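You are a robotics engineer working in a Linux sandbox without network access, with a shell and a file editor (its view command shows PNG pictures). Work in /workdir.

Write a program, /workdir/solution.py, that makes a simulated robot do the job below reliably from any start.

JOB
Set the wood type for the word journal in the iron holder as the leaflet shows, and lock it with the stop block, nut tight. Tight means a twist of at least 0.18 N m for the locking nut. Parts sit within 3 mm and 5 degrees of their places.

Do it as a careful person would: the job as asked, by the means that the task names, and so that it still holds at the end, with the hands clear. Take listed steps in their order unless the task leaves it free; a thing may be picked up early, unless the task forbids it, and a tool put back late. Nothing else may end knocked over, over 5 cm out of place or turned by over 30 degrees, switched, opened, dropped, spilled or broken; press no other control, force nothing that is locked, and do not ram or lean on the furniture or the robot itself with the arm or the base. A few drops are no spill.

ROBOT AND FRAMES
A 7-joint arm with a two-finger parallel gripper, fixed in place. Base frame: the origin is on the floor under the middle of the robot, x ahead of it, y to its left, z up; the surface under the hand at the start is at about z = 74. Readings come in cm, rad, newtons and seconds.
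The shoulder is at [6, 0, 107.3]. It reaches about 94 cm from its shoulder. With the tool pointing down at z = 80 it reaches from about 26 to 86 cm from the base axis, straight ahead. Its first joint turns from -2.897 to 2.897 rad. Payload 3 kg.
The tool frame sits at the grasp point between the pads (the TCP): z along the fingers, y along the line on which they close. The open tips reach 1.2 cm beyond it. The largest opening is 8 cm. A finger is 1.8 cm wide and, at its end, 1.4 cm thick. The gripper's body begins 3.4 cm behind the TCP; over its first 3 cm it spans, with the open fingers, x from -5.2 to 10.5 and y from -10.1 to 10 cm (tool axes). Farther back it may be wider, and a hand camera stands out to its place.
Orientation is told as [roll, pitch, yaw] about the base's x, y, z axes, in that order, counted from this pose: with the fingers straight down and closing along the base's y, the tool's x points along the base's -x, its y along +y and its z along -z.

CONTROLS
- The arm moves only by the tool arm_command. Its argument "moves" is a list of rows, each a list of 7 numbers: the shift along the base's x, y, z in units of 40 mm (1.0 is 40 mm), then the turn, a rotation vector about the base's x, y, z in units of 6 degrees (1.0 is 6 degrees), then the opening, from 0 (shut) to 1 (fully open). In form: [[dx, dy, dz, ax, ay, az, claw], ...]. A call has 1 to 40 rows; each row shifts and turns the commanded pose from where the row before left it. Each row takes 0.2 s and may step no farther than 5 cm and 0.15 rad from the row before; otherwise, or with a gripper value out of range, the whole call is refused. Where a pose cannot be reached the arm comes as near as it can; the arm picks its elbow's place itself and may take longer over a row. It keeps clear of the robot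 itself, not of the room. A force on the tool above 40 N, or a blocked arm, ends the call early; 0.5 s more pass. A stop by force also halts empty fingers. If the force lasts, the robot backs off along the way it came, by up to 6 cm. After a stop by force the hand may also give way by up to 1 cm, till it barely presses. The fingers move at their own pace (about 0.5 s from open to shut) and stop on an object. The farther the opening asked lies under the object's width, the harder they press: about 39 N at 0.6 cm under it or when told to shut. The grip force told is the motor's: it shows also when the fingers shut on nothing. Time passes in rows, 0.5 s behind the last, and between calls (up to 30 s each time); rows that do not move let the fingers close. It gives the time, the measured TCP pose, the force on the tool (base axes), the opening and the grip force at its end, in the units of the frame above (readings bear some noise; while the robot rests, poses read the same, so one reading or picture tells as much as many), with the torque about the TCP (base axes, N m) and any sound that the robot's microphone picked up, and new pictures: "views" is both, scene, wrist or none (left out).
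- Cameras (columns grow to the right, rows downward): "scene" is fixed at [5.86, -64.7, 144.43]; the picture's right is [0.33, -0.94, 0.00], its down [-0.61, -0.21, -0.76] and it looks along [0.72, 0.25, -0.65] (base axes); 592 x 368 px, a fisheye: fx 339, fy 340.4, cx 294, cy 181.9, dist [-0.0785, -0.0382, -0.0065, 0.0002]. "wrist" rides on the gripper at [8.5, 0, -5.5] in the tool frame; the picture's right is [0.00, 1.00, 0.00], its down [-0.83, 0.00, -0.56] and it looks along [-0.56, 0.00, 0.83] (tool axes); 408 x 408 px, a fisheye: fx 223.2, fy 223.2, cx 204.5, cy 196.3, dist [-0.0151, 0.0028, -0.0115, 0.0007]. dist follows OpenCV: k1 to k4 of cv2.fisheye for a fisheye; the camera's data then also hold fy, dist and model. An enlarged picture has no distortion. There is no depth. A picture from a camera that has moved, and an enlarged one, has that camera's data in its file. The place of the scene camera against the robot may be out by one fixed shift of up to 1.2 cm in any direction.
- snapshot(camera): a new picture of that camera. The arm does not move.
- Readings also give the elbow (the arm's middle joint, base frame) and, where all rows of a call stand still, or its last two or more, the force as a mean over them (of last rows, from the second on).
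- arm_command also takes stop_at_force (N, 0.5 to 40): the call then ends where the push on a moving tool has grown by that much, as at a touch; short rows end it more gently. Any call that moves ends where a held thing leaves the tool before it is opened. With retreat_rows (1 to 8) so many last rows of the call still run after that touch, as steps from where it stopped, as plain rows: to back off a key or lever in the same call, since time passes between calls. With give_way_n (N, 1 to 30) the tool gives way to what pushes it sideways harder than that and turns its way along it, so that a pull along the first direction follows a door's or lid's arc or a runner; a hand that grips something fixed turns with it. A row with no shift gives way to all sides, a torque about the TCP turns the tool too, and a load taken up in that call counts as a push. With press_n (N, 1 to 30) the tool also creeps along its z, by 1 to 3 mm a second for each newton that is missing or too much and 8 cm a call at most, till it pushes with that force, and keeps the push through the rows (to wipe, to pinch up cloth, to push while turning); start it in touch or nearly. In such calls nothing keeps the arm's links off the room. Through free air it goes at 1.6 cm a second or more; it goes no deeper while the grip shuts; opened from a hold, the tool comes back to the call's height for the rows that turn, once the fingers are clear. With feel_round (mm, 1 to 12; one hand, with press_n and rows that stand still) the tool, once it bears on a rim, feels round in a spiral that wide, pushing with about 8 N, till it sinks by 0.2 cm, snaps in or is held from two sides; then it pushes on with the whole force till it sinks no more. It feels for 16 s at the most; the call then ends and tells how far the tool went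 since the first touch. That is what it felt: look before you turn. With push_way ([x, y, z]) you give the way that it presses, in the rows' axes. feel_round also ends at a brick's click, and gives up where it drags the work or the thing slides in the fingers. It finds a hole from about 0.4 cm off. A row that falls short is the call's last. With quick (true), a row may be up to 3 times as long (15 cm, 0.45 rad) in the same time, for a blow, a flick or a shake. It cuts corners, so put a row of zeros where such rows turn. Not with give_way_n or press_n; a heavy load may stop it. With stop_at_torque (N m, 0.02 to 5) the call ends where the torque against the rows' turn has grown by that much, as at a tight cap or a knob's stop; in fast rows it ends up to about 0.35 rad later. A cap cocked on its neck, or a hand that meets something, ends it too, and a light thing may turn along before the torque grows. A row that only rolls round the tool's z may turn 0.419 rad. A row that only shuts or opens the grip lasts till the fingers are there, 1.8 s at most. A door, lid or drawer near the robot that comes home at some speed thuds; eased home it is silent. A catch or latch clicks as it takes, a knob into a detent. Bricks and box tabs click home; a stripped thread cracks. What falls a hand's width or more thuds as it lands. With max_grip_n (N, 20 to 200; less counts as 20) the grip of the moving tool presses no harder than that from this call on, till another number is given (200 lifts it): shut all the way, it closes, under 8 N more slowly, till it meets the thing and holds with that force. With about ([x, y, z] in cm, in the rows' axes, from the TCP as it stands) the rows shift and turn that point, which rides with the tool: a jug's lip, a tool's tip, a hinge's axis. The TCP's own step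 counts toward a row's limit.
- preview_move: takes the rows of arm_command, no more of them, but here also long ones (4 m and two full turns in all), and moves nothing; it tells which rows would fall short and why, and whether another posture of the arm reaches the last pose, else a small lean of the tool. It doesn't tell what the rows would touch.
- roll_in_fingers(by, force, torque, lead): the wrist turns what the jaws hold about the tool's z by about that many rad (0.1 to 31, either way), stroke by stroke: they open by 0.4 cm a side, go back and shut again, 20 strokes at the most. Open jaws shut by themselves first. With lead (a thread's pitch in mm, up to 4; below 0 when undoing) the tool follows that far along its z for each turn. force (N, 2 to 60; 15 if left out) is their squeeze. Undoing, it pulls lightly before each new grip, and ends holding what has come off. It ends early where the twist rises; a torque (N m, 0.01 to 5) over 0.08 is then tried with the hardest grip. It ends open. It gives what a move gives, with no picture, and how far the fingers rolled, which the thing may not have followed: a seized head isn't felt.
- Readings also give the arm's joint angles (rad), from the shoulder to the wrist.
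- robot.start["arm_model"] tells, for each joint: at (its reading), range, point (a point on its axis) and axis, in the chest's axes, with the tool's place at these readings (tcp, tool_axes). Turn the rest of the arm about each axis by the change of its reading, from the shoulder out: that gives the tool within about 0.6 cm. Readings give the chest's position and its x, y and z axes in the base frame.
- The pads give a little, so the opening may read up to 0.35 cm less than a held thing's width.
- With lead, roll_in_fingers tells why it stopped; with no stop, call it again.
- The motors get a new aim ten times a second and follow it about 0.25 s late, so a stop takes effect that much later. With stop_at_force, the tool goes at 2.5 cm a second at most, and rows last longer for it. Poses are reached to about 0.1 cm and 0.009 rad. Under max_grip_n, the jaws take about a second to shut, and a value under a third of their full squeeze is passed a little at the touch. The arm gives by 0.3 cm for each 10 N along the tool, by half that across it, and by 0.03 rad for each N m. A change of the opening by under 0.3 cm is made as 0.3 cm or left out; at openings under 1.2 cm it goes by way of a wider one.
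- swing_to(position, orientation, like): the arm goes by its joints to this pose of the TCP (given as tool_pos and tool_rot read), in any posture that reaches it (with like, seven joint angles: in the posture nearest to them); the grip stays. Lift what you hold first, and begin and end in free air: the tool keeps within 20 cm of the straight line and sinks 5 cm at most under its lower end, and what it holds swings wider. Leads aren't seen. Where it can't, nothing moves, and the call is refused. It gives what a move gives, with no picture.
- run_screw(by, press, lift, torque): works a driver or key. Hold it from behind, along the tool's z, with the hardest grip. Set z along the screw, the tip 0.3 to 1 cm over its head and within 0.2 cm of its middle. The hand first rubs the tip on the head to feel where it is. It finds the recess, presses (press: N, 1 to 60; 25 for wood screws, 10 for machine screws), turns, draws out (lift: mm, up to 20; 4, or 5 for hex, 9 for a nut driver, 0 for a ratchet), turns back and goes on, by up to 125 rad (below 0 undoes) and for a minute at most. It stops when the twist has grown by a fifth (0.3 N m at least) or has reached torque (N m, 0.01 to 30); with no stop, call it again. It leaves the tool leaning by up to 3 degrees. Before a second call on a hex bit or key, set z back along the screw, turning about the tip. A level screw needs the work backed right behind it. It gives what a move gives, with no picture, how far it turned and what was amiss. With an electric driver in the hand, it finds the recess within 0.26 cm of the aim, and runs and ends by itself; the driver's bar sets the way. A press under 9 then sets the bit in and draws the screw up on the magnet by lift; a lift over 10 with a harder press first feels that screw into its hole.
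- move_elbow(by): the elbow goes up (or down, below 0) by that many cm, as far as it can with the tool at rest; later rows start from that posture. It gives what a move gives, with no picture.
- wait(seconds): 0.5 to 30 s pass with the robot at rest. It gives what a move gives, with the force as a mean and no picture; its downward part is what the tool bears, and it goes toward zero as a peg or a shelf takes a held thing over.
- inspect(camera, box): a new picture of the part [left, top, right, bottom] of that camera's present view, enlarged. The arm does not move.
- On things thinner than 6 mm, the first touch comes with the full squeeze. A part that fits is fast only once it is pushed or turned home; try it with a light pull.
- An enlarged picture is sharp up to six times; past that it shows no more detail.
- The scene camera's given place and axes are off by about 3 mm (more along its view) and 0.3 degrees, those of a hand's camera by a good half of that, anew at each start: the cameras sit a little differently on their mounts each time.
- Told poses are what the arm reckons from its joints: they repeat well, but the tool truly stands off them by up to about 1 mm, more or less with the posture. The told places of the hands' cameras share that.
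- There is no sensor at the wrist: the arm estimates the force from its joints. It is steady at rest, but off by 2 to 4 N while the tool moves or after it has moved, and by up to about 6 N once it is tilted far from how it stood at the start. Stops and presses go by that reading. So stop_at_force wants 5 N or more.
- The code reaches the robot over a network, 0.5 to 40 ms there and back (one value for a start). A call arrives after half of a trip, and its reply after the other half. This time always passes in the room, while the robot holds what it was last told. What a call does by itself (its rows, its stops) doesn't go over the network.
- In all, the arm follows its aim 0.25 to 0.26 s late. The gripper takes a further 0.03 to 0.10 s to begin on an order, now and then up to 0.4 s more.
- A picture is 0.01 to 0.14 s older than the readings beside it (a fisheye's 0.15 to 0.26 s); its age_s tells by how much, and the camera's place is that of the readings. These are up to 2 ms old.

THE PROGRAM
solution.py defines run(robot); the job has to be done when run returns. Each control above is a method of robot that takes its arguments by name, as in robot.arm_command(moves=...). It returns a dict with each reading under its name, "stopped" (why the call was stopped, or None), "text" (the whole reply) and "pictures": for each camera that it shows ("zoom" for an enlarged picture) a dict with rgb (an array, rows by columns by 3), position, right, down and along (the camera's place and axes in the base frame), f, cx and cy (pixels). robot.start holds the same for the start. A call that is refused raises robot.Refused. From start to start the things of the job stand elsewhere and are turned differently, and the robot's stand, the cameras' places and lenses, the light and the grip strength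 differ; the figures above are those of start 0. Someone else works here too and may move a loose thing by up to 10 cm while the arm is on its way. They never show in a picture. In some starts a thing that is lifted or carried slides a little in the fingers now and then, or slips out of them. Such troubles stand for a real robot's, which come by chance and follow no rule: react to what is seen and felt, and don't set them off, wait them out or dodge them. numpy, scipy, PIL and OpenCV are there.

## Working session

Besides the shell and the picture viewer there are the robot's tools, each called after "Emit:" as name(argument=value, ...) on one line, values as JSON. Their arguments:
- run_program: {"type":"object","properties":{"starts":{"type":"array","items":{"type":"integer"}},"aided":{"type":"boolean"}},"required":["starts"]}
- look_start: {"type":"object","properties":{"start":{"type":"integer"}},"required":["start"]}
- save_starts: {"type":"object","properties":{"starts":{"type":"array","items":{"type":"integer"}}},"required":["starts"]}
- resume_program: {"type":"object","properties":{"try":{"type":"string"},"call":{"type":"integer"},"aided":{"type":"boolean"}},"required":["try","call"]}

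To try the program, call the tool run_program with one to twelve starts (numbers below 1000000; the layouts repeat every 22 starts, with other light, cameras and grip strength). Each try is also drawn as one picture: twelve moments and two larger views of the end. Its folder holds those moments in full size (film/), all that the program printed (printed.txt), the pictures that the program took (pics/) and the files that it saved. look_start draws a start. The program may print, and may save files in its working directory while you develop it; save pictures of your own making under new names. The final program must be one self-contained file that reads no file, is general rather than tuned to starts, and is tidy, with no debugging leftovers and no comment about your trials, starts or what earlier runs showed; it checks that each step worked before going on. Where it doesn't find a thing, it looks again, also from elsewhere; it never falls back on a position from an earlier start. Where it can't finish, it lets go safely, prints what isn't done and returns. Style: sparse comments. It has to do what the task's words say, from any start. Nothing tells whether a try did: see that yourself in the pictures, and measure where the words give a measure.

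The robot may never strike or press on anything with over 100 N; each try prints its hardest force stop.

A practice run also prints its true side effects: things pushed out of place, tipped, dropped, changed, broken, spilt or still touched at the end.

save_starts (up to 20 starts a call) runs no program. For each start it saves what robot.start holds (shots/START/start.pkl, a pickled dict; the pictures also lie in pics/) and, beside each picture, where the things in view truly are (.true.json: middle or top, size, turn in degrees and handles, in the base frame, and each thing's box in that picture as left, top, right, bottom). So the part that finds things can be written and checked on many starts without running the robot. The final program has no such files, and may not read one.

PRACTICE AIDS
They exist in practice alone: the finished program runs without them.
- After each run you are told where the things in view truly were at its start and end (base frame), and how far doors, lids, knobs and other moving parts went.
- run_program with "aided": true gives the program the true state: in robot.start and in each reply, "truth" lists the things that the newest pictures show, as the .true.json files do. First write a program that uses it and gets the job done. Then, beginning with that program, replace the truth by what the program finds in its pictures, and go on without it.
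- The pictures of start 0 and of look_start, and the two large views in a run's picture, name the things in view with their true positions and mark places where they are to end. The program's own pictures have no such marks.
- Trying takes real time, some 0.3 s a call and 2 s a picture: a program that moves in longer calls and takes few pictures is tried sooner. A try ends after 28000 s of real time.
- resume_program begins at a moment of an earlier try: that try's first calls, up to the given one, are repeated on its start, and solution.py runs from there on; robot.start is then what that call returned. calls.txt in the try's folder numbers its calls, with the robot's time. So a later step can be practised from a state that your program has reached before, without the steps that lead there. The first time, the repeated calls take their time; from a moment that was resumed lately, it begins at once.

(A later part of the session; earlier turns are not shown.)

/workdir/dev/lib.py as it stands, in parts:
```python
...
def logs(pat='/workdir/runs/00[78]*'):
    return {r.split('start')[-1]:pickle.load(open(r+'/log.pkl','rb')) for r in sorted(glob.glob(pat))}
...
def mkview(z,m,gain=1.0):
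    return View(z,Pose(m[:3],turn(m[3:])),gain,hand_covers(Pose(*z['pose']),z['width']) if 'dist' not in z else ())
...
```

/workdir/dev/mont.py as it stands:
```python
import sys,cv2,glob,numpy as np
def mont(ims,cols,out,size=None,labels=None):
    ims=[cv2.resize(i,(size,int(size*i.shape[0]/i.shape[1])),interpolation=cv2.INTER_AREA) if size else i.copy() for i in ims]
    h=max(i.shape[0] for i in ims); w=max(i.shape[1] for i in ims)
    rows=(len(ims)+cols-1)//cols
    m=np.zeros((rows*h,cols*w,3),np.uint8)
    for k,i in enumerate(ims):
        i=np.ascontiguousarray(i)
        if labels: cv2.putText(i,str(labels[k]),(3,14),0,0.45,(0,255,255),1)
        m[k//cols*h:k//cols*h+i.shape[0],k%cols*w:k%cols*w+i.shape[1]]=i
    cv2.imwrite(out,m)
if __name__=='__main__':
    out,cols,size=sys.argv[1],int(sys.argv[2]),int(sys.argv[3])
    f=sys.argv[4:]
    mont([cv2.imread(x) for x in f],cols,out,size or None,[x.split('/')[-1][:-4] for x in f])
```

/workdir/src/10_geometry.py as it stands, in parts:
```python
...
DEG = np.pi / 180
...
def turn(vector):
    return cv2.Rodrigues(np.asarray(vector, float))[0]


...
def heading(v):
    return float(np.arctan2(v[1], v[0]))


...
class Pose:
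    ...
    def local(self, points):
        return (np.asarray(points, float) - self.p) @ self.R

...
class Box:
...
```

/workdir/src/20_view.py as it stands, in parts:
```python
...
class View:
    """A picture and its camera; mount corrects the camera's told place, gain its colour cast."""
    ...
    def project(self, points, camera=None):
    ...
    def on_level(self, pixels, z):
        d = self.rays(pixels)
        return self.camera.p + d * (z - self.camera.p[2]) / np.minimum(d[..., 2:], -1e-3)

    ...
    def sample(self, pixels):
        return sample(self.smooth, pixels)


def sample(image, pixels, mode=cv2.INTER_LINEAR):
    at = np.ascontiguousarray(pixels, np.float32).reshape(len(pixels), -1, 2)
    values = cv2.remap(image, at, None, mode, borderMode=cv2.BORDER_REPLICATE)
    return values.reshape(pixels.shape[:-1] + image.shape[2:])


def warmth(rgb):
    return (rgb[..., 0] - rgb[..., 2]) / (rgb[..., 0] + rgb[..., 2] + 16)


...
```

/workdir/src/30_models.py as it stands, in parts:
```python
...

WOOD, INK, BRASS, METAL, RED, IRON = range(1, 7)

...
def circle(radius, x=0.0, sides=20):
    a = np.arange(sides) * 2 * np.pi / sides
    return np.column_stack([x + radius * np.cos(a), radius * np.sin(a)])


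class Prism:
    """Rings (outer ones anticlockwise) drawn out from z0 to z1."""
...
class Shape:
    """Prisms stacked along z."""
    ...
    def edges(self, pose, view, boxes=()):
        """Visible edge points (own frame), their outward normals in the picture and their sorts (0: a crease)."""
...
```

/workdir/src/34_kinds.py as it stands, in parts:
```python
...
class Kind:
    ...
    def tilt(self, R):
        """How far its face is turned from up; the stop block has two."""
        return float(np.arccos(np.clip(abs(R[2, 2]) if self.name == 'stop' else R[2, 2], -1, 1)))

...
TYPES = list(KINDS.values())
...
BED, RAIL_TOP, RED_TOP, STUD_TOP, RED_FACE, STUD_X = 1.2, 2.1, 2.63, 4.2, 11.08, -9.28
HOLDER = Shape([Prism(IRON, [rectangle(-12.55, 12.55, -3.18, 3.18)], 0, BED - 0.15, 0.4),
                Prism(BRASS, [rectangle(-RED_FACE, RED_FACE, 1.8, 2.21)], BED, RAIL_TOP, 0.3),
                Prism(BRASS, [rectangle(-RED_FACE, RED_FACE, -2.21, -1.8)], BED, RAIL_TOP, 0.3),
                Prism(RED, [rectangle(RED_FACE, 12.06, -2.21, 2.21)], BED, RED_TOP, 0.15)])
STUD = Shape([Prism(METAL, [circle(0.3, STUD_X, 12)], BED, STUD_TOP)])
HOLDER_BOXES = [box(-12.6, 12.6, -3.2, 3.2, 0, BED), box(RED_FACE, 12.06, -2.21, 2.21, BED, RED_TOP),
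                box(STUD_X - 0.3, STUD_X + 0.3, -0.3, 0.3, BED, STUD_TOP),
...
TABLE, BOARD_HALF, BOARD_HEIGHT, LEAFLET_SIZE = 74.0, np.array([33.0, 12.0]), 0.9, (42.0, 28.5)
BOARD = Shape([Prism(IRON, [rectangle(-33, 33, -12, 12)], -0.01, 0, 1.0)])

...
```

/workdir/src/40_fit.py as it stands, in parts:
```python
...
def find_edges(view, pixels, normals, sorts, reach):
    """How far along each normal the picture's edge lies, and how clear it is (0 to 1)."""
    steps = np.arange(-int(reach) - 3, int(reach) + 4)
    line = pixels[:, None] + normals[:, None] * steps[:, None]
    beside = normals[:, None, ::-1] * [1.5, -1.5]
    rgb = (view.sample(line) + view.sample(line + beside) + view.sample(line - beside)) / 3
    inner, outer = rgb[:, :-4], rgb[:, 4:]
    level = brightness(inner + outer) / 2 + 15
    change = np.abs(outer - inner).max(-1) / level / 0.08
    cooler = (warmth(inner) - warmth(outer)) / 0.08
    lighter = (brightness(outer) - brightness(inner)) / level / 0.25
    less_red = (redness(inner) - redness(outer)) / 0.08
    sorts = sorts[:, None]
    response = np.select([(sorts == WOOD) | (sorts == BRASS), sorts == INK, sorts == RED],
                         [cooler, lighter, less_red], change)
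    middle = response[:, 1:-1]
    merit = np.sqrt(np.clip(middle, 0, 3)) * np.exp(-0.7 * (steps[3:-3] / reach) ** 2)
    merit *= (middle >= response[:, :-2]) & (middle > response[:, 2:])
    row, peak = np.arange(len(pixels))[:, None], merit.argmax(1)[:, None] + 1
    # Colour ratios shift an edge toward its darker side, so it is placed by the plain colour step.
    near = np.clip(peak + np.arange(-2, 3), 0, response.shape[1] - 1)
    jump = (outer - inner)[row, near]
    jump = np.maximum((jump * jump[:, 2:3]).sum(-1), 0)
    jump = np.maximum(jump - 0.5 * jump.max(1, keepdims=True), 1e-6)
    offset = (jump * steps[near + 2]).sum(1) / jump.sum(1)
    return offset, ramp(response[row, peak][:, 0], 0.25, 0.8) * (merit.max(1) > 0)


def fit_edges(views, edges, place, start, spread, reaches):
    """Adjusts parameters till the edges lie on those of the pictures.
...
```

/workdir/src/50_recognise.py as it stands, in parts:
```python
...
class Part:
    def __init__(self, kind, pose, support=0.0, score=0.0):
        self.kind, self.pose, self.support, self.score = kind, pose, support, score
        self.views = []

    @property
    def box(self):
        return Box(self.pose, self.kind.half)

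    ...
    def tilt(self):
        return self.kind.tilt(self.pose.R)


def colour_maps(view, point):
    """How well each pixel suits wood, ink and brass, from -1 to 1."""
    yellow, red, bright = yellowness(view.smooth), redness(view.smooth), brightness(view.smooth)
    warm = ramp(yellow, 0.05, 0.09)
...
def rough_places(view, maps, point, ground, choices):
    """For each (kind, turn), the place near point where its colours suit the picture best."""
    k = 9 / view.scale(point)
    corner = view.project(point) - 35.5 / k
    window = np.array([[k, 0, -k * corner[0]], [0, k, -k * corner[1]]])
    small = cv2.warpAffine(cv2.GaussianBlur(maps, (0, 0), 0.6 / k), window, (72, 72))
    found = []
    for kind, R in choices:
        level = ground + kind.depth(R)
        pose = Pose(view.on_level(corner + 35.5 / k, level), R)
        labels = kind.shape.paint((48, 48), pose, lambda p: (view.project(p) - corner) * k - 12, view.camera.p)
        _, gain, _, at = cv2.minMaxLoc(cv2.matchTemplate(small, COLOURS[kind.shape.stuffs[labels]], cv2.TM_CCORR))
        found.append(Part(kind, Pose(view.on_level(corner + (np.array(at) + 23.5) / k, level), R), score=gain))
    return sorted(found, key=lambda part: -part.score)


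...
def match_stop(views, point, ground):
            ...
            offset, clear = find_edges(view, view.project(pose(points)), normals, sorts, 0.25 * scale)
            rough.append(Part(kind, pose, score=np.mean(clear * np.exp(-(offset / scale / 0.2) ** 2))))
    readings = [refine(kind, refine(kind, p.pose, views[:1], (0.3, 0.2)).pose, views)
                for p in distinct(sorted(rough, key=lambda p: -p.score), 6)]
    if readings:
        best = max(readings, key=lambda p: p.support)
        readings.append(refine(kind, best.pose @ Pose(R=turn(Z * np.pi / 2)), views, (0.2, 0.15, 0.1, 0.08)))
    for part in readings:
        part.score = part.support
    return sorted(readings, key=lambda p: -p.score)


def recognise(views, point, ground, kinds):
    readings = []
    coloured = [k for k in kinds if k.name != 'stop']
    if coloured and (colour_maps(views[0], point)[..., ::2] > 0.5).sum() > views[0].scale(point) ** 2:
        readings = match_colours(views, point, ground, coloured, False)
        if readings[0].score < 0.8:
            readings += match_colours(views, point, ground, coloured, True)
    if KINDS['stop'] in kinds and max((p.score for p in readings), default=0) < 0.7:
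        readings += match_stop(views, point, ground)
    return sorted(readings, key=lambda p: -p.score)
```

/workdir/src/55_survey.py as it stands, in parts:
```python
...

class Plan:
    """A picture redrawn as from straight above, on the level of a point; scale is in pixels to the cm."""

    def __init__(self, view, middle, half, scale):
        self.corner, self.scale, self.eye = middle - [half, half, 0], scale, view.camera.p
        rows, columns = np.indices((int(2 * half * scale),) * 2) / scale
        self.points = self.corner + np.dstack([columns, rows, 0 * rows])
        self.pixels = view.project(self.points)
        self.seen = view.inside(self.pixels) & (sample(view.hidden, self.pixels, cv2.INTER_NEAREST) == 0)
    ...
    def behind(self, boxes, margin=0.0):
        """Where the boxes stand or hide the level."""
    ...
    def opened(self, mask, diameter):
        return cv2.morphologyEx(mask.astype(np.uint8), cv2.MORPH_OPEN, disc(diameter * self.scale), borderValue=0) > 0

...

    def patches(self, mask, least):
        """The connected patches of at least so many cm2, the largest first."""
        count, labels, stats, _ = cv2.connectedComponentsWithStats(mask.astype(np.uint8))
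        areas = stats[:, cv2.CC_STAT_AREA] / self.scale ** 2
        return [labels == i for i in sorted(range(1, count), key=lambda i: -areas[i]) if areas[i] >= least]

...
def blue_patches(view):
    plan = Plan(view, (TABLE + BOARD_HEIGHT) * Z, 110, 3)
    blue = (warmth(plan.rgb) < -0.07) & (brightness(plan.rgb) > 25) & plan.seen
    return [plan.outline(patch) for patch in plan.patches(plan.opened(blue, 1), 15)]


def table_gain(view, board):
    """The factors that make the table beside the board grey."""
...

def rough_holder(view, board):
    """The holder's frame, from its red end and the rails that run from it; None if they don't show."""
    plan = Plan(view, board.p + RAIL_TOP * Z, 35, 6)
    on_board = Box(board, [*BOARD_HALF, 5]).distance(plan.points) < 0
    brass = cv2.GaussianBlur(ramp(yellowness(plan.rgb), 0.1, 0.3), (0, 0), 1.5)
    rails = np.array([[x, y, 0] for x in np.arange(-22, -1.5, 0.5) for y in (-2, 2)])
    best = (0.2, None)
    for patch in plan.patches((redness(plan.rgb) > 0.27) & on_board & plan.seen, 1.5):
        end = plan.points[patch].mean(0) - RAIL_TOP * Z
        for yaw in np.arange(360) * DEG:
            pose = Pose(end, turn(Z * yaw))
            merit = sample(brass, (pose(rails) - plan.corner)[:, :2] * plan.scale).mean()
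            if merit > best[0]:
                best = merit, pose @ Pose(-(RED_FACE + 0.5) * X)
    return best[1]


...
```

```bash
cd /workdir && sed -i 's/(redness(plan.rgb) > 0.27) \& on_board/(redness(plan.rgb) - 0.5 * np.abs(yellowness(plan.rgb)) > 0.13) \& on_board/; s/ramp(yellowness(plan.rgb), 0.1, 0.3)/ramp(yellowness(plan.rgb), 0.05, 0.25)/' src/55_survey.py && python3 /tmp/front.py
```

```text
0 [([59.0, 40.0], [32.0, 25.0])]
1 [([64.0, 3.0], [65.0, 24.0])]
2 [([64.0, 4.0], [65.0, 24.0])]
3 [([48.0, 50.0], [53.0, 24.0])]
4 [([64.0, 23.0], [56.0, 24.0])]
5 [([54.0, 44.0], [44.0, 23.0])]
6 [([64.0, 18.0], [65.0, 24.0])]
7 [([56.0, 42.0], [48.0, 23.0]), ([56.0, 54.0], [20.0, 8.0])]
8 [([64.0, 28.0], [65.0, 23.0])]
9 [([64.0, -7.0], [65.0, 23.0])]
10 [([64.0, -1.0], [65.0, 24.0])]
11 [([57.0, 41.0], [66.0, 24.0])]
12 [([64.0, 24.0], [57.0, 23.0])]
13 [([65.0, 18.0], [65.0, 24.0])]
14 [([62.0, 35.0], [41.0, 23.0])]
15 [([49.0, 48.0], [64.0, 23.0])]
16 [([46.0, 52.0], [65.0, 23.0])]
17 [([64.0, -2.0], [65.0, 23.0])]
18 [([64.0, -2.0], [65.0, 23.0])]
19 [([64.0, 18.0], [66.0, 24.0])]
20 [([69.0, 13.0], [65.0, 23.0])]
21 [([64.0, 18.0], [65.0, 24.0])]
22 [([47.0, 52.0], [66.0, 24.0])]
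23 [([64.0, 4.0], [65.0, 23.0])]
13 1 board [ 0.3 -0.5] [64.7 24.3] -90.0 gain [1.009 1.002 0.988] holder [-0.1 -0.4] -89.0
16 1 board [ 0.1 -0.3] [65.3 23.8] -45.0 gain [1.002 1.004 0.993] holder [ 0.  -0.3] -44.0
23 1 board [-0.3 -0.2] [64.7 23. ] -90.0 gain [1.001 1.001 0.998] holder [-0.5 -0.1] -89.0
    leaflet [[-22.3, -9.8, -13.3], [21.9, -9.7, -13.3], [-0.2, 4.5, 11.4]] 0.2
25 1 board [ 0.1 -0.7] [64.7 23.7] -45.6 gain [0.999 1.003 0.998] holder [-0.2 -0.7] -44.0
    leaflet [[-22.3, -9.7, -13.3], [20.9, -9.7, -13.3], [-0.7, 4.6, 11.4]] 0.2
26 1 board [-0.3 -0.2] [65.3 23.7] -90.0 gain [0.998 1.001 1.001] holder [-0.4 -0.2] -89.0
    leaflet [[-22.1, -9.9, -13.3], [22.5, -10.0, -13.3], [0.2, 4.3, 11.4]] 0.2
27 1 board [-0.4 -0.4] [65.1 23.3] -45.0 gain [0.998 1.004 0.998] holder [-0.4 -0.4] -44.0
    leaflet [[-22.4, -10.2, -13.3], [21.5, -10.0, -13.3], [-0.5, 4.0, 11.5]] 0.2
28 1 board [-0.7 -0. ] [64.3 23. ] -90.0 gain [0.997 1.004 1.   ] holder [-0.7  0.1] -89.0
    leaflet [[-22.5, -9.3, -13.3], [21.5, -9.1, -13.3], [-0.6, 5.0, 11.4]] 0.2
33 1 board [ 0.  -0.3] [65.1 23.6] -45.0 gain [1.001 0.999 1.   ] holder [-0.  -0.5] -44.0
    leaflet [[-22.5, -10.1, -13.3], [22.5, -9.9, -13.3], [-0.0, 4.2, 11.4]] 0.2
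37 1 board [ 0.1 -0.6] [65.8 23.8] -45.0 gain [1.001 1.001 0.998] holder [ 0.1 -0.6] -44.0
    leaflet [[-22.4, -10.3, -13.3], [22.4, -10.2, -13.3], [-0.1, 3.9, 11.4]] 0.2
42 1 board [ 0.  -0.3] [65.7 23.7] -90.0 gain [0.997 1.002 1.002] holder [ 0.  -0.3] -89.0
    leaflet [[-22.1, -9.8, -13.3], [21.6, -9.4, -13.3], [-0.4, 4.5, 11.4]] 0.2
43 1 board [-0.2  0. ] [65.  23.3] -90.0 gain [1.004 1.    0.995] holder [-0.2  0. ] -89.0
    leaflet [[-22.4, -9.8, -13.3], [22.3, -9.6, -13.3], [-0.1, 4.5, 11.4]] 0.2
```

```bash
cd /workdir && cat > /tmp/o.py <<'E'
exec(open('/workdir/dev/lib.py').read())
LL=logs()
for s,L in LL.items():
    T=L[-1]['truth']; t=T['iron type holder']; H=Pose(t['centre'],turn(Z*t['yaw']*DEG)); H.p[2]=74.9
    print(s,'board',H.local(T['blue project board']['centre']).round(1),T['blue project board']['yaw']-t['yaw'], [(n[:8],H.local(x['centre']).round(0).tolist(),x['size'],round(x['yaw']-t['yaw'])) for n,x in T.items() if 'musl' in n or 'cloth' in n or 'towel' in n or 'rag' in n])
print([n for n in T])
L=LL['37']
ims=[z['rgb'][...,::-1] for s in ('37','25') for z in LL[s] if z['tag']=='wide']
mont(ims,4,'/tmp/a.png',400)
for z in L:
    if z['tag']=='wide': print(z['rgb'].shape,H.local(z['position']).round(),z['f'])
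E
python3 /tmp/o.py
```

```text
Traceback (most recent call last):
  File "/tmp/o.py", line 5, in <module>
    print(s,'board',H.local(T['blue project board']['centre']).round(1),T['blue project board']['yaw']-t['yaw'], [(n[:8],H.local(x['centre']).round(0).tolist(),x['size'],round(x['yaw']-t['yaw'])) for n,x in T.items() if 'musl' in n or 'cloth' in n or 'towel' in n or 'rag' in n])
                                                                                                                                                                ~^^^^^^^^
KeyError: 'size'
```

View /tmp/a.png

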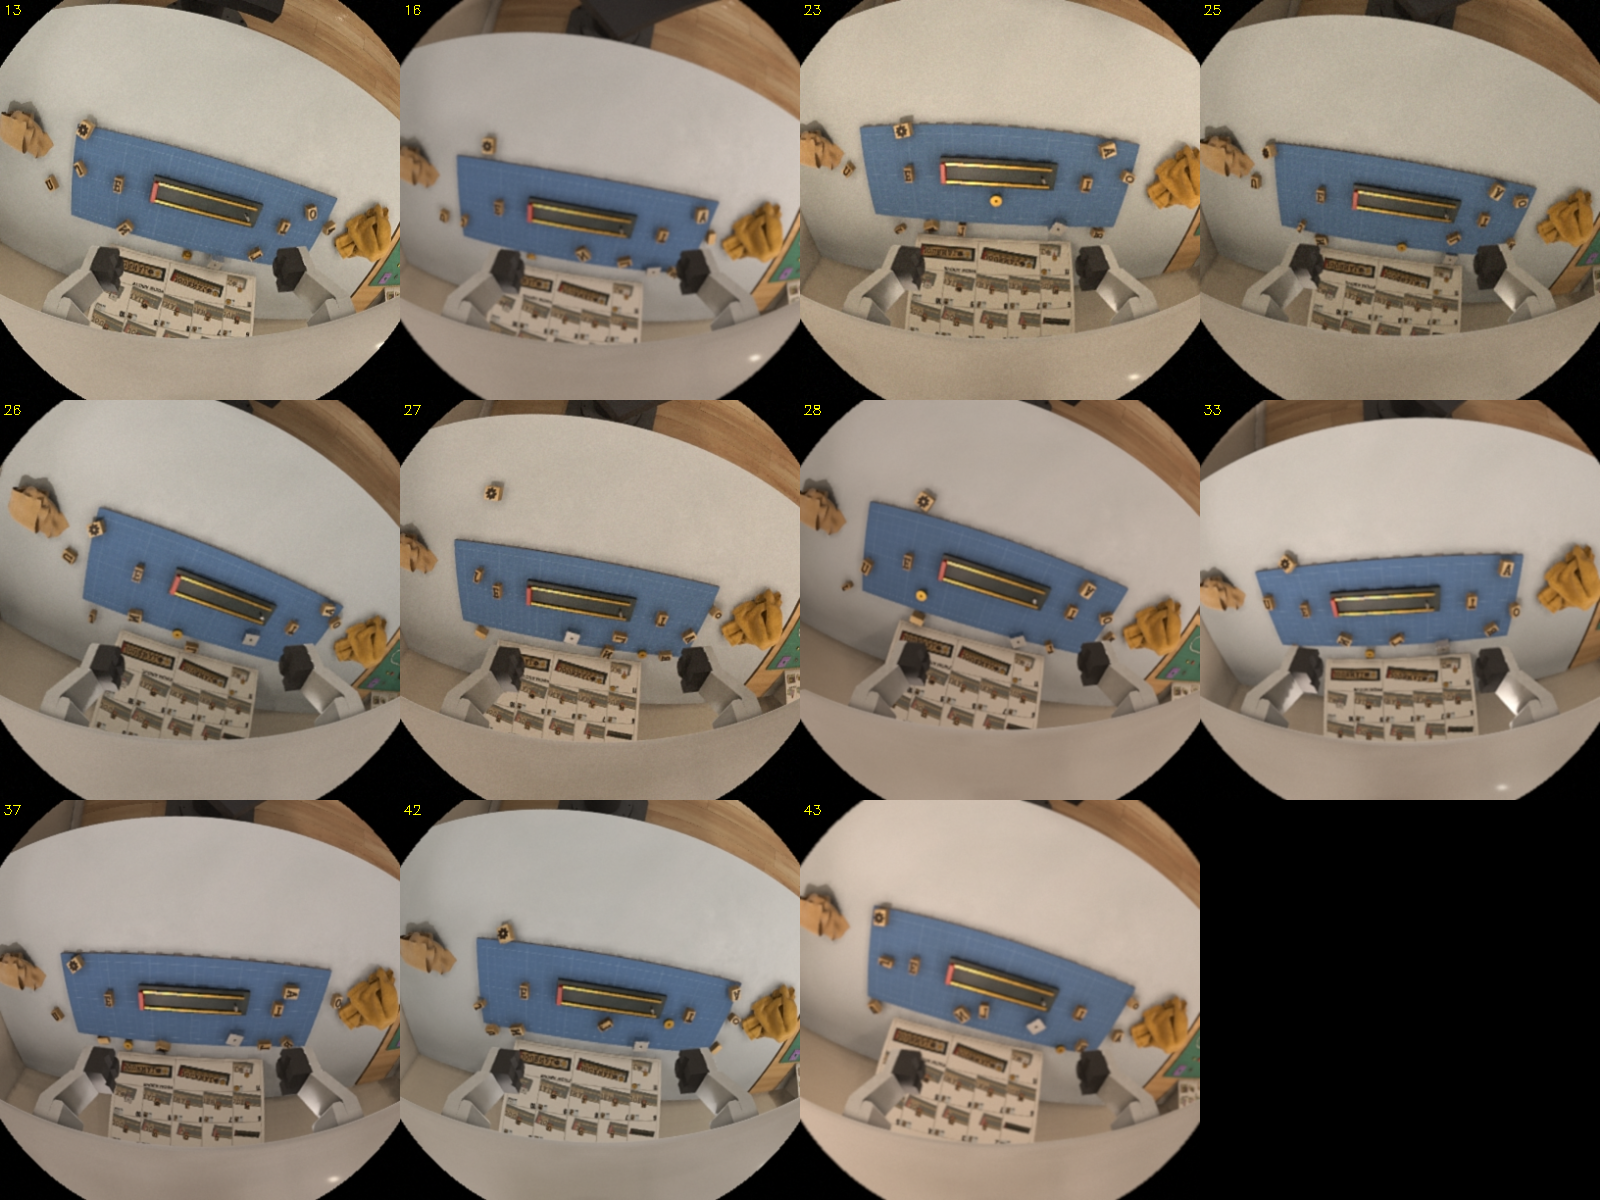

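```bash
cd /workdir && cat > /tmp/o.py <<'E'
exec(open('/workdir/dev/lib.py').read())
LL=logs()
for s,L in LL.items():
    T=L[-1]['truth']; t=T['iron type holder']; H=Pose(t['centre'],turn(Z*t['yaw']*DEG)); H.p[2]=74.9
    print(s,'board',H.local(T['blue project board']['centre']).round(1),T['blue project board']['yaw']-t['yaw'])
for n,x in T.items():
    if 'block' not in n: print({k:v for k,v in x.items() if k not in('box','handles')}, H.local(x['centre']).round(0))
L=LL['43']
ims=[z['rgb'][...,::-1] for s in ('37','42') for z in LL[s] if z['tag']=='wide']
mont(ims,4,'/tmp/a.png',400)
for z in L:
    if z['tag']=='wide': print(z['rgb'].shape,H.local(z['position']).round(),z['f'])
E
python3 /tmp/o.py
```

```text
13 board [ 0.   2.  -0.5] 0.0
16 board [ 0.   2.  -0.5] 0.0
23 board [ 0.   2.  -0.5] 0.0
25 board [-0.1  2.1 -0.5] 0.0
26 board [ 0.   2.  -0.5] 0.0
27 board [ 0.   2.  -0.5] 0.0
28 board [ 0.   2.  -0.5] 0.0
33 board [ 0.   2.  -0.5] 0.0
37 board [ 0.   2.  -0.5] 0.0
42 board [ 0.   2.  -0.5] 0.0
43 board [ 0.   2.  -0.5] 0.0
{'name': 'locking nut', 'centre': [75.7, 39.3, 75.6], 'size': [2.6, 2.6, 1.5], 'yaw': 56.0, 'tilt': 0, 'foot_top_z': [74.9, 76.4]} [-21.  13.   1.]
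{'name': 'brown muslin', 'centre': [56.0, -33.3, 76.6], 'corners': [[52.0, -39.7, 78.4], [57.4, -41.7, 77.3], [62.3, -24.2, 74.4], [59.1, -21.4, 74.1]], 'top_z': 80.3, 'own_corners': [[53.9, -33.8, 74.1], [57.5, -41.0, 74.8], [53.3, -27.5, 79.5], [59.1, -21.4, 74.1]], 'lies_open': 0.13} [52. -7.  2.]
{'name': 'iron type holder', 'centre': [62.5, 18.5, 77.0], 'size': [25.2, 6.4, 4.2], 'yaw': -90.0, 'tilt': 0, 'foot_top_z': [74.9, 79.1]} [0. 0. 2.]
{'name': 'blue project board', 'centre': [64.5, 18.5, 74.4], 'size': [66.0, 24.0, 0.9], 'yaw': -90.0, 'tilt': 0, 'foot_top_z': [74.0, 74.9]} [ 0.  2. -0.]
{'name': 'type leaflet', 'centre': [89.6, 15.2, 87.3], 'size': [42.0, 19.3, 26.5], 'yaw': -88.0, 'tilt': 0, 'foot_top_z': [74.0, 100.5]} [ 3. 27. 12.]
{'name': 'yellow t-shirt', 'centre': [59.3, 69.9, 77.2], 'corners': [[49.2, 75.0, 74.4], [64.0, 58.2, 74.8], [69.2, 65.5, 74.2], [52.2, 79.9, 74.4]], 'top_z': 85.1, 'own_corners': [[51.4, 69.5, 74.1], [58.6, 70.3, 74.1], [64.2, 60.1, 74.1], [53.8, 77.6, 74.1]], 'lies_open': 0.2, 'neck': [67.7, 67.7, 74.5]} [-51.  -3.   2.]
(408, 408, 3) [30. -6. 37.] 213.6
(408, 408, 3) [ 0. -6. 37.] 210.2
(408, 408, 3) [-23. -13.  32.] 200.2
```

View /tmp/a.png

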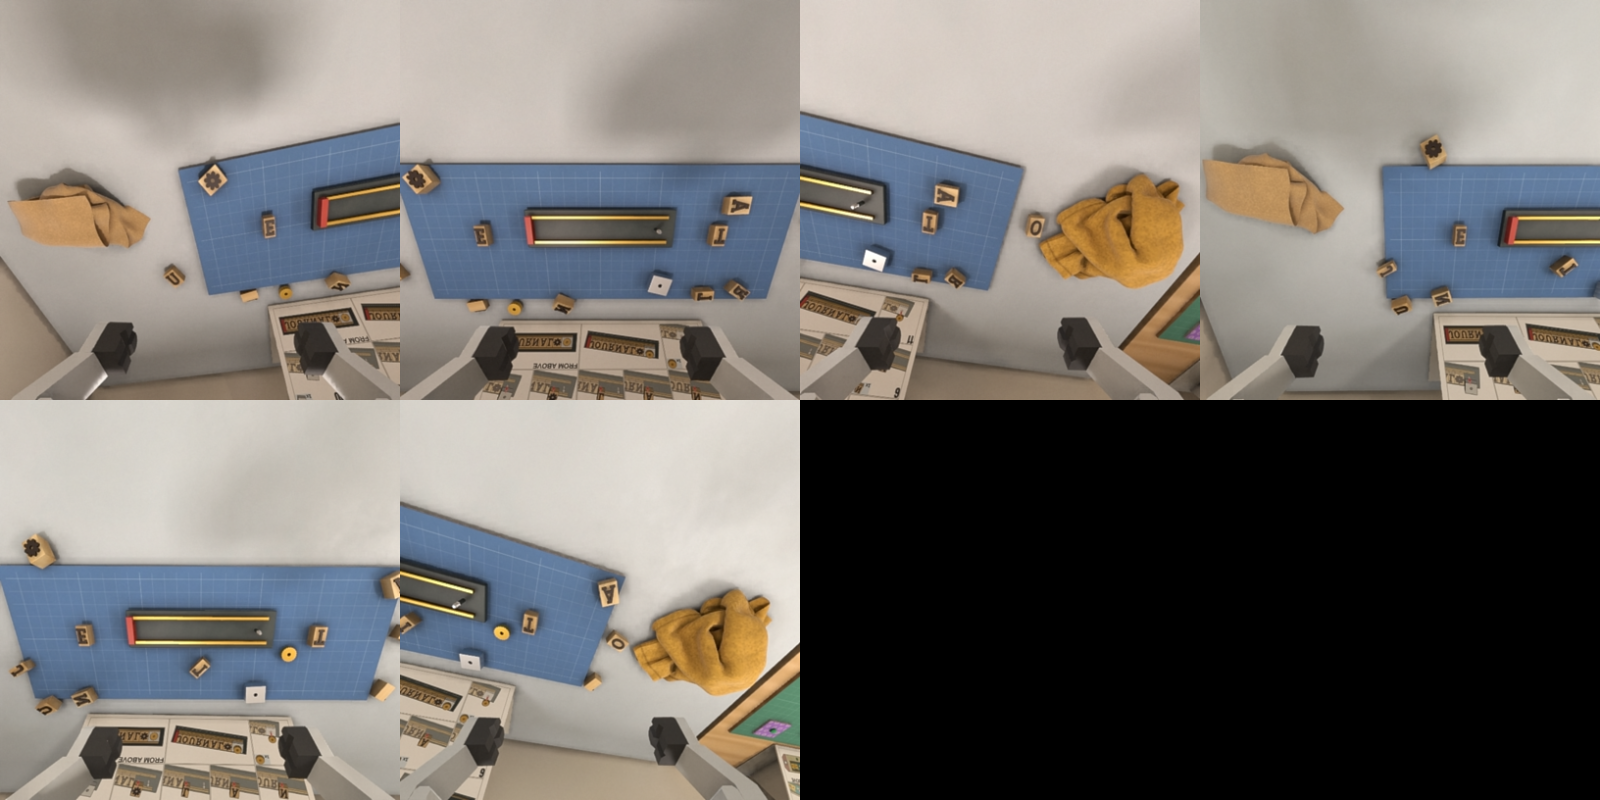

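```bash
cd /workdir && grep -E "nut|rolled|seated|slid|down|in hand|holder|over" runs/012_start10/printed.txt | cut -c1-330 | head -90
```

```text
 26.4 hover 0.94 [-0.07, -0.01, 0.04]
 40.8 in hand 0.66 [-0.43, -0.06, 1.28] [-0.36, 0.0, 1.28] [0.05, 0.9, -0.02]
 40.8 holder 0.54 [0.04, -0.02, 0.0] [0.0, 0.0, 0.03]
 44.0 over [-0.0, -0.01, 0.01] [-0.13, 0.17, 0.17] [-0.7, -0.7, -1.2]
 46.9 down True [-0.31, 0.01, 0.12] [-1.7, 1.0, 2.6]
 48.6 slid [-0.03, -0.03, 0.14] [-1.2, 3.4, 4.8]
 52.6 seated 0.6 [-0.04, -0.08, 0.16] [-1.44, -0.26, -1.23]
 58.4 hover 0.94 [-0.14, 0.06, 0.06]
 72.5 hover 0.93 [-0.07, -0.03, 0.05]
 83.1 in hand 0.87 [-0.06, 0.09, 1.23] [-0.03, 0.0, 1.26] [0.03, -0.36, 0.01]
 83.1 holder 0.53 [-0.03, 0.03, 0.0] [0.0, 0.0, -0.13]
 88.2 over [0.1, -0.02, 0.04] [0.36, -0.03, 0.4] [-0.4, -1.1, 0.7]
 91.3 down True [-0.34, -0.04, 0.13] [1.1, -2.8, 5.1]
 93.2 slid [-0.03, 0.0, 0.13] [-0.7, 1.5, 4.7]
 97.2 seated 0.89 [0.08, -0.01, 0.3] [0.1, -0.21, 0.22]
106.6 hover 0.93 [0.04, 0.03, 0.02]
123.3 in hand 0.75 [0.08, 0.08, 1.23] [0.03, 0.0, 1.23] [0.02, -0.17, 0.01]
123.3 holder 0.58 [0.01, -0.01, 0.0] [0.0, 0.0, -0.03]
128.4 over [-0.0, -0.07, 0.06] [-0.06, 0.27, 0.25] [-2.1, -0.7, -0.9]
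131.5 down True [-0.33, 0.05, 0.13] [-1.2, 1.4, 3.0]
133.4 slid [0.02, 0.02, 0.13] [-1.4, 3.2, 4.1]
137.0 seated 0.89 [0.14, 0.02, 0.31] [-0.61, -0.82, 0.54]
143.4 hover 0.8 [-0.07, -0.05, 0.03]
153.4 in hand 0.8 [0.0, 0.08, 1.26] [-0.0, 0.0, 1.31] [0.04, -0.98, -0.01]
153.4 holder 0.44 [0.0, 0.0, 0.0] [0.0, 0.0, 0.0]
154.8 over [0.0, -0.01, 0.03] [-0.11, -0.44, -0.05] [-1.3, 0.0, 1.4]
157.9 down True [-0.33, 0.03, 0.18] [-3.5, -0.2, 2.4]
159.9 slid [-0.03, 0.04, 0.22] [-1.9, 3.5, 5.6]
163.7 seated 0.69 [0.14, 0.0, 0.36] [-0.83, -0.35, 1.23]
168.7 hover 0.93 [0.09, 0.01, 0.04]
181.8 in hand 0.8 [0.04, 0.09, 1.26] [-0.05, 0.0, 1.25] [-0.05, -0.11, 0.09]
181.8 holder 0.58 [-0.01, 0.03, 0.0] [0.0, 0.0, -0.02]
183.2 over [-0.01, 0.0, 0.01] [0.12, -0.01, 0.18] [0.7, -0.4, 0.3]
186.1 down True [-0.27, 0.02, 0.1] [-1.8, -1.6, 0.4]
187.8 slid [-0.06, 0.01, 0.1] [-3.3, 0.0, 2.5]
191.4 seated 0.84 [0.14, -0.03, 0.38] [-0.7, -0.65, 0.02]
197.4 hover 0.83 [0.01, 0.0, 0.0]
206.5 in hand 0.87 [0.02, 0.08, 1.3] [0.03, 0.0, 1.29] [0.04, 0.12, -0.02]
206.5 holder 0.54 [-0.0, -0.01, -0.0] [0.0, 0.0, -0.02]
211.5 over [0.06, -0.02, -0.03] [-0.29, -0.1, -0.34] [-1.3, -1.3, 1.6]
214.4 down True [-0.41, 0.01, 0.17] [0.7, -0.4, 1.5]
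216.6 slid [-0.02, 0.0, 0.13] [-1.7, 2.1, 4.1]
220.1 seated 0.78 [0.06, -0.01, 0.28] [1.24, -0.13, -0.17]
229.4 hover 0.85 [-0.09, 0.05, 0.0]
258.1 hover 0.9 [-0.05, -0.03, 0.03]
266.2 in hand 0.87 [-0.01, 0.08, 1.25] [0.01, 0.0, 1.29] [0.02, 0.05, 0.02]
266.2 holder 0.5 [-0.0, -0.01, -0.0] [0.0, 0.0, -0.04]
271.3 over [0.11, -0.02, -0.02] [0.07, -0.19, -0.16] [0.4, -0.1, 2.6]
274.2 down True [-0.34, 0.02, 0.15] [-1.2, -2.2, 3.8]
276.1 slid [-0.04, -0.02, 0.15] [-1.7, 0.8, 2.3]
280.0 seated 0.81 [0.12, -0.02, 0.31] [1.03, 0.27, -0.64]
284.8 hover 0.89 [-0.06, -0.08, -0.03]
295.6 in hand 0.87 [-0.06, 0.07, 1.25] [-0.01, 0.0, 1.29] [-0.05, 0.91, 0.04]
295.6 holder 0.5 [-0.0, -0.01, 0.0] [0.0, 0.0, 0.01]
299.7 over [-0.01, -0.02, -0.03] [0.33, -0.12, -0.01] [-0.4, -1.3, -0.5]
302.7 down False [-0.33, -0.01, 0.16] [-2.3, 0.0, 0.2]
304.6 slid [0.05, 0.02, 0.15] [-0.7, 3.2, 1.8]
308.2 seated 0.79 [0.18, -0.03, 0.21] [0.19, -0.23, 0.18]
317.2 hover 0.86 [0.03, 0.04, 0.44]
343.1 hover 0.92 [0.07, 0.02, -0.16]
370.0 hover 0.94 [0.01, 0.02, -0.13]
392.9 hover 0.91 [0.0, 0.02, -0.14]
420.0 hover 0.94 [0.03, 0.0, -0.12]
446.7 hover 0.91 [0.06, 0.02, -0.1]
476.8 hover 0.95 [0.04, -0.01, -0.11]
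508.1 hover 0.94 [0.05, 0.01, -0.11]
520.8 located nut 0.84 [-0.07, -0.01, 0.16] 11.82 0
528.4 hover 0.77 [0.03, 0.03, -0.05]
538.2 in hand 0.72 [0.02, 0.07, 0.93] [-0.04, 0.0, 0.94] [0.02, -5.8, 0.0]
538.2 holder 0.43 [0.0, 0.0, 0.0] [0.0, 0.0, 0.0]
542.0 over [0.0, -0.02, -0.03] [0.41, 0.15, -0.21] [-0.9, -0.6, 0.9]
545.1 nut down False [0.02, -0.04, 0.77] [0.3, -0.7, 1.3]
607.8 rolled [0.08, -0.03, 0.63] t: 607.8
fingers rolled: 19.548
667.8 rolled [0.06, -0.03, 0.5] t: 667.8
fingers rolled: 15.533
691.6 rolled [0.07, -0.04, 0.45] t: 691.6
fingers rolled: 2.583
715.5 rolled [0.06, -0.04, 0.59] t: 715.5
fingers rolled: 1.1
```

```bash
cd /workdir && python3 - <<'E'
import re
def sub(f,a,b):
    s=open(f).read(); assert a in s,(f,a); open(f,'w').write(s.replace(a,b))
sub('src/30_models.py',"WOOD, INK, BRASS, METAL, RED, IRON = range(1, 7)","WOOD, INK, BRASS, METAL, RED, BLUE, IRON = range(1, 8)")
sub('src/34_kinds.py',"BOARD = Shape([Prism(IRON,","BOARD = Shape([Prism(BLUE,")
sub('src/34_kinds.py',"STUD = Shape([Prism(METAL, [circle(0.3, STUD_X, 12)], BED, STUD_TOP)])\n","RAILS = Shape(HOLDER.prisms[1:])\n")
sub('src/40_fit.py',"""sorts == INK, sorts == RED],
                         [cooler, lighter, less_red], change)""","""sorts == BLUE, sorts == INK, sorts == RED],
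                         [cooler, -cooler, lighter, less_red], change)""")
sub('src/50_recognise.py',"""        self.views = []
""","""        self.views = []

    def at(self, pose):
        return Part(self.kind, pose @ self.pose, self.support, self.score)
""")
sub('src/50_recognise.py',"""        return self.kind.tilt(self.pose.R)
""","""        return self.kind.tilt(self.pose.R)

    @property
    def hides_letter(self):
        return self.kind in TYPES and self.tilt > 50 * DEG
""")
sub('src/50_recognise.py',"""    corner = view.project(point) - 35.5 / k""","""    corner = view.project(point) - 41.5 / k""")
sub('src/50_recognise.py',"window, (72, 72))","window, (84, 84))")
sub('src/50_recognise.py',"view.on_level(corner + 35.5 / k, level)","view.on_level(corner + 41.5 / k, level)")
sub('src/50_recognise.py',"* k - 12, view","* k - 18, view")
sub('src/50_recognise.py',"""        part.score = part.support
    return""","""        part.score = part.support
        part.pose = part.pose @ Pose(R=turn(X * np.pi * (part.pose.R[2, 2] < 0)))
    return""")
sub('src/50_recognise.py',"readings[0].score < 0.8:","readings[0].score < 0.76:")
s=open('src/55_survey.py').read()
s=s.replace('''def rough_holder(''','''def fit_board(view, board):
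    def moved(x):
        return board.moved((*x[:2], 0), Z * x[2])

    x, _ = fit_edges([view], lambda x, v: BOARD.edges(moved(x), v), lambda x, v: (moved(x), v.camera),
                     np.zeros(3), (1, 1, 0.02), (1.2, 0.8, 0.5))
    return moved(x)


def rough_holder(''')
s+='''class Mounds:
    """The heaps of cloth beside the board, taken to rise evenly from their outlines."""

    def __init__(self, view, board, leaflet):
        self.plan = plan = Plan(view, board.p - BOARD_HEIGHT * Z, 75, 2)
        near = Box(board, [*BOARD_HALF, 2]).distance(plan.points) < 30
        cloth = plan.opened((warmth(plan.rgb) > WARM) & plan.seen & near & ~plan.behind(leaflet, 1), 6)
        self.depth = plan.depth(cloth) - np.minimum(plan.depth(~cloth), 50)

    def distance(self, points):
        depth = sample(self.depth, (np.atleast_2d(points) - self.plan.corner)[:, :2] * self.plan.scale)
        return 0.6 * (points[..., 2] - TABLE - np.minimum(1.3 * depth.reshape(points.shape[:-1]), 11.5))


def peaks(plan, values, least, apart):
    """The points at which the values are highest."""
    values, found = values.copy(), []
    while values.max() > least:
        found.append(plan.points.reshape(-1, 3)[values.argmax()])
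        values[np.linalg.norm(plan.points - found[-1], axis=-1) < apart] = 0
    return found


'''
s=s.replace('''    def patches(self, mask, least):''','''    def depth(self, mask):
        """How far inside the mask each point lies."""
        return cv2.distanceTransform(mask.astype(np.uint8), cv2.DIST_L2, 5) / self.scale

    def patches(self, mask, least):''')
s=s.replace('''class Plan:''','''WARM = 0.11


class Plan:''',1)
open('src/55_survey.py','w').write(s)
E
cat > /tmp/o.py <<'E'
exec(open('/workdir/dev/lib.py').read())
M=pickle.load(open('/tmp/mounts.pkl','rb'))
ims=[]
for s,L in logs().items():
    T=L[-1]['truth']
    z=[z for z in L if z['tag']=='overview'][0]
    v=View(z); b=blue_patches(v)[0]; board=b.pose
    if board.R[:,1]@board.p<0: board=board@Pose(R=turn(Z*np.pi))
    g=table_gain(v,board); v=mkview(z,M[s][1],g); b2=fit_board(v,board)
    t=T['blue project board']
    print(s,(board.p-t['centre'])[:2].round(2),(b2.p-t['centre'])[:2].round(2),round(heading(b2.R[:,0])/DEG-t['yaw'],2))
    if s in ('37','42','23','43'):
      for z in [z for z in L if z['tag']=='wide']:
        v=mkview(z,M[s][1],g); w=warmth(v.smooth)
        ims.append(np.dstack([(w>0.11)*255,(w>0.08)*255,(w>0.05)*255]).astype(np.uint8))
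mont(ims,4,'/tmp/a.png',400)
E
python3 /tmp/o.py
```

```text
13 [ 0.33 -0.5 ] [-0.2  -0.12] 0.04
16 [ 0.13 -0.27] [-0.16 -0.42] -0.03
23 [-0.33 -0.17] [-0.34 -0.02] 0.09
25 [ 0.06 -0.71] [-0.31 -0.35] -0.18
26 [-0.33 -0.17] [-0.2  -0.05] -0.12
27 [-0.45 -0.35] [-0.36 -0.19] 0.09
28 [-0.67 -0.  ] [-0.39  0.3 ] -0.09
33 [ 0.03 -0.33] [-0.19 -0.36] 0.01
37 [ 0.13 -0.6 ] [-0.08 -0.36] 0.06
42 [ 0.   -0.33] [-0.15 -0.11] 0.16
43 [-0.17  0.  ] [-0.31  0.11] -0.04
```

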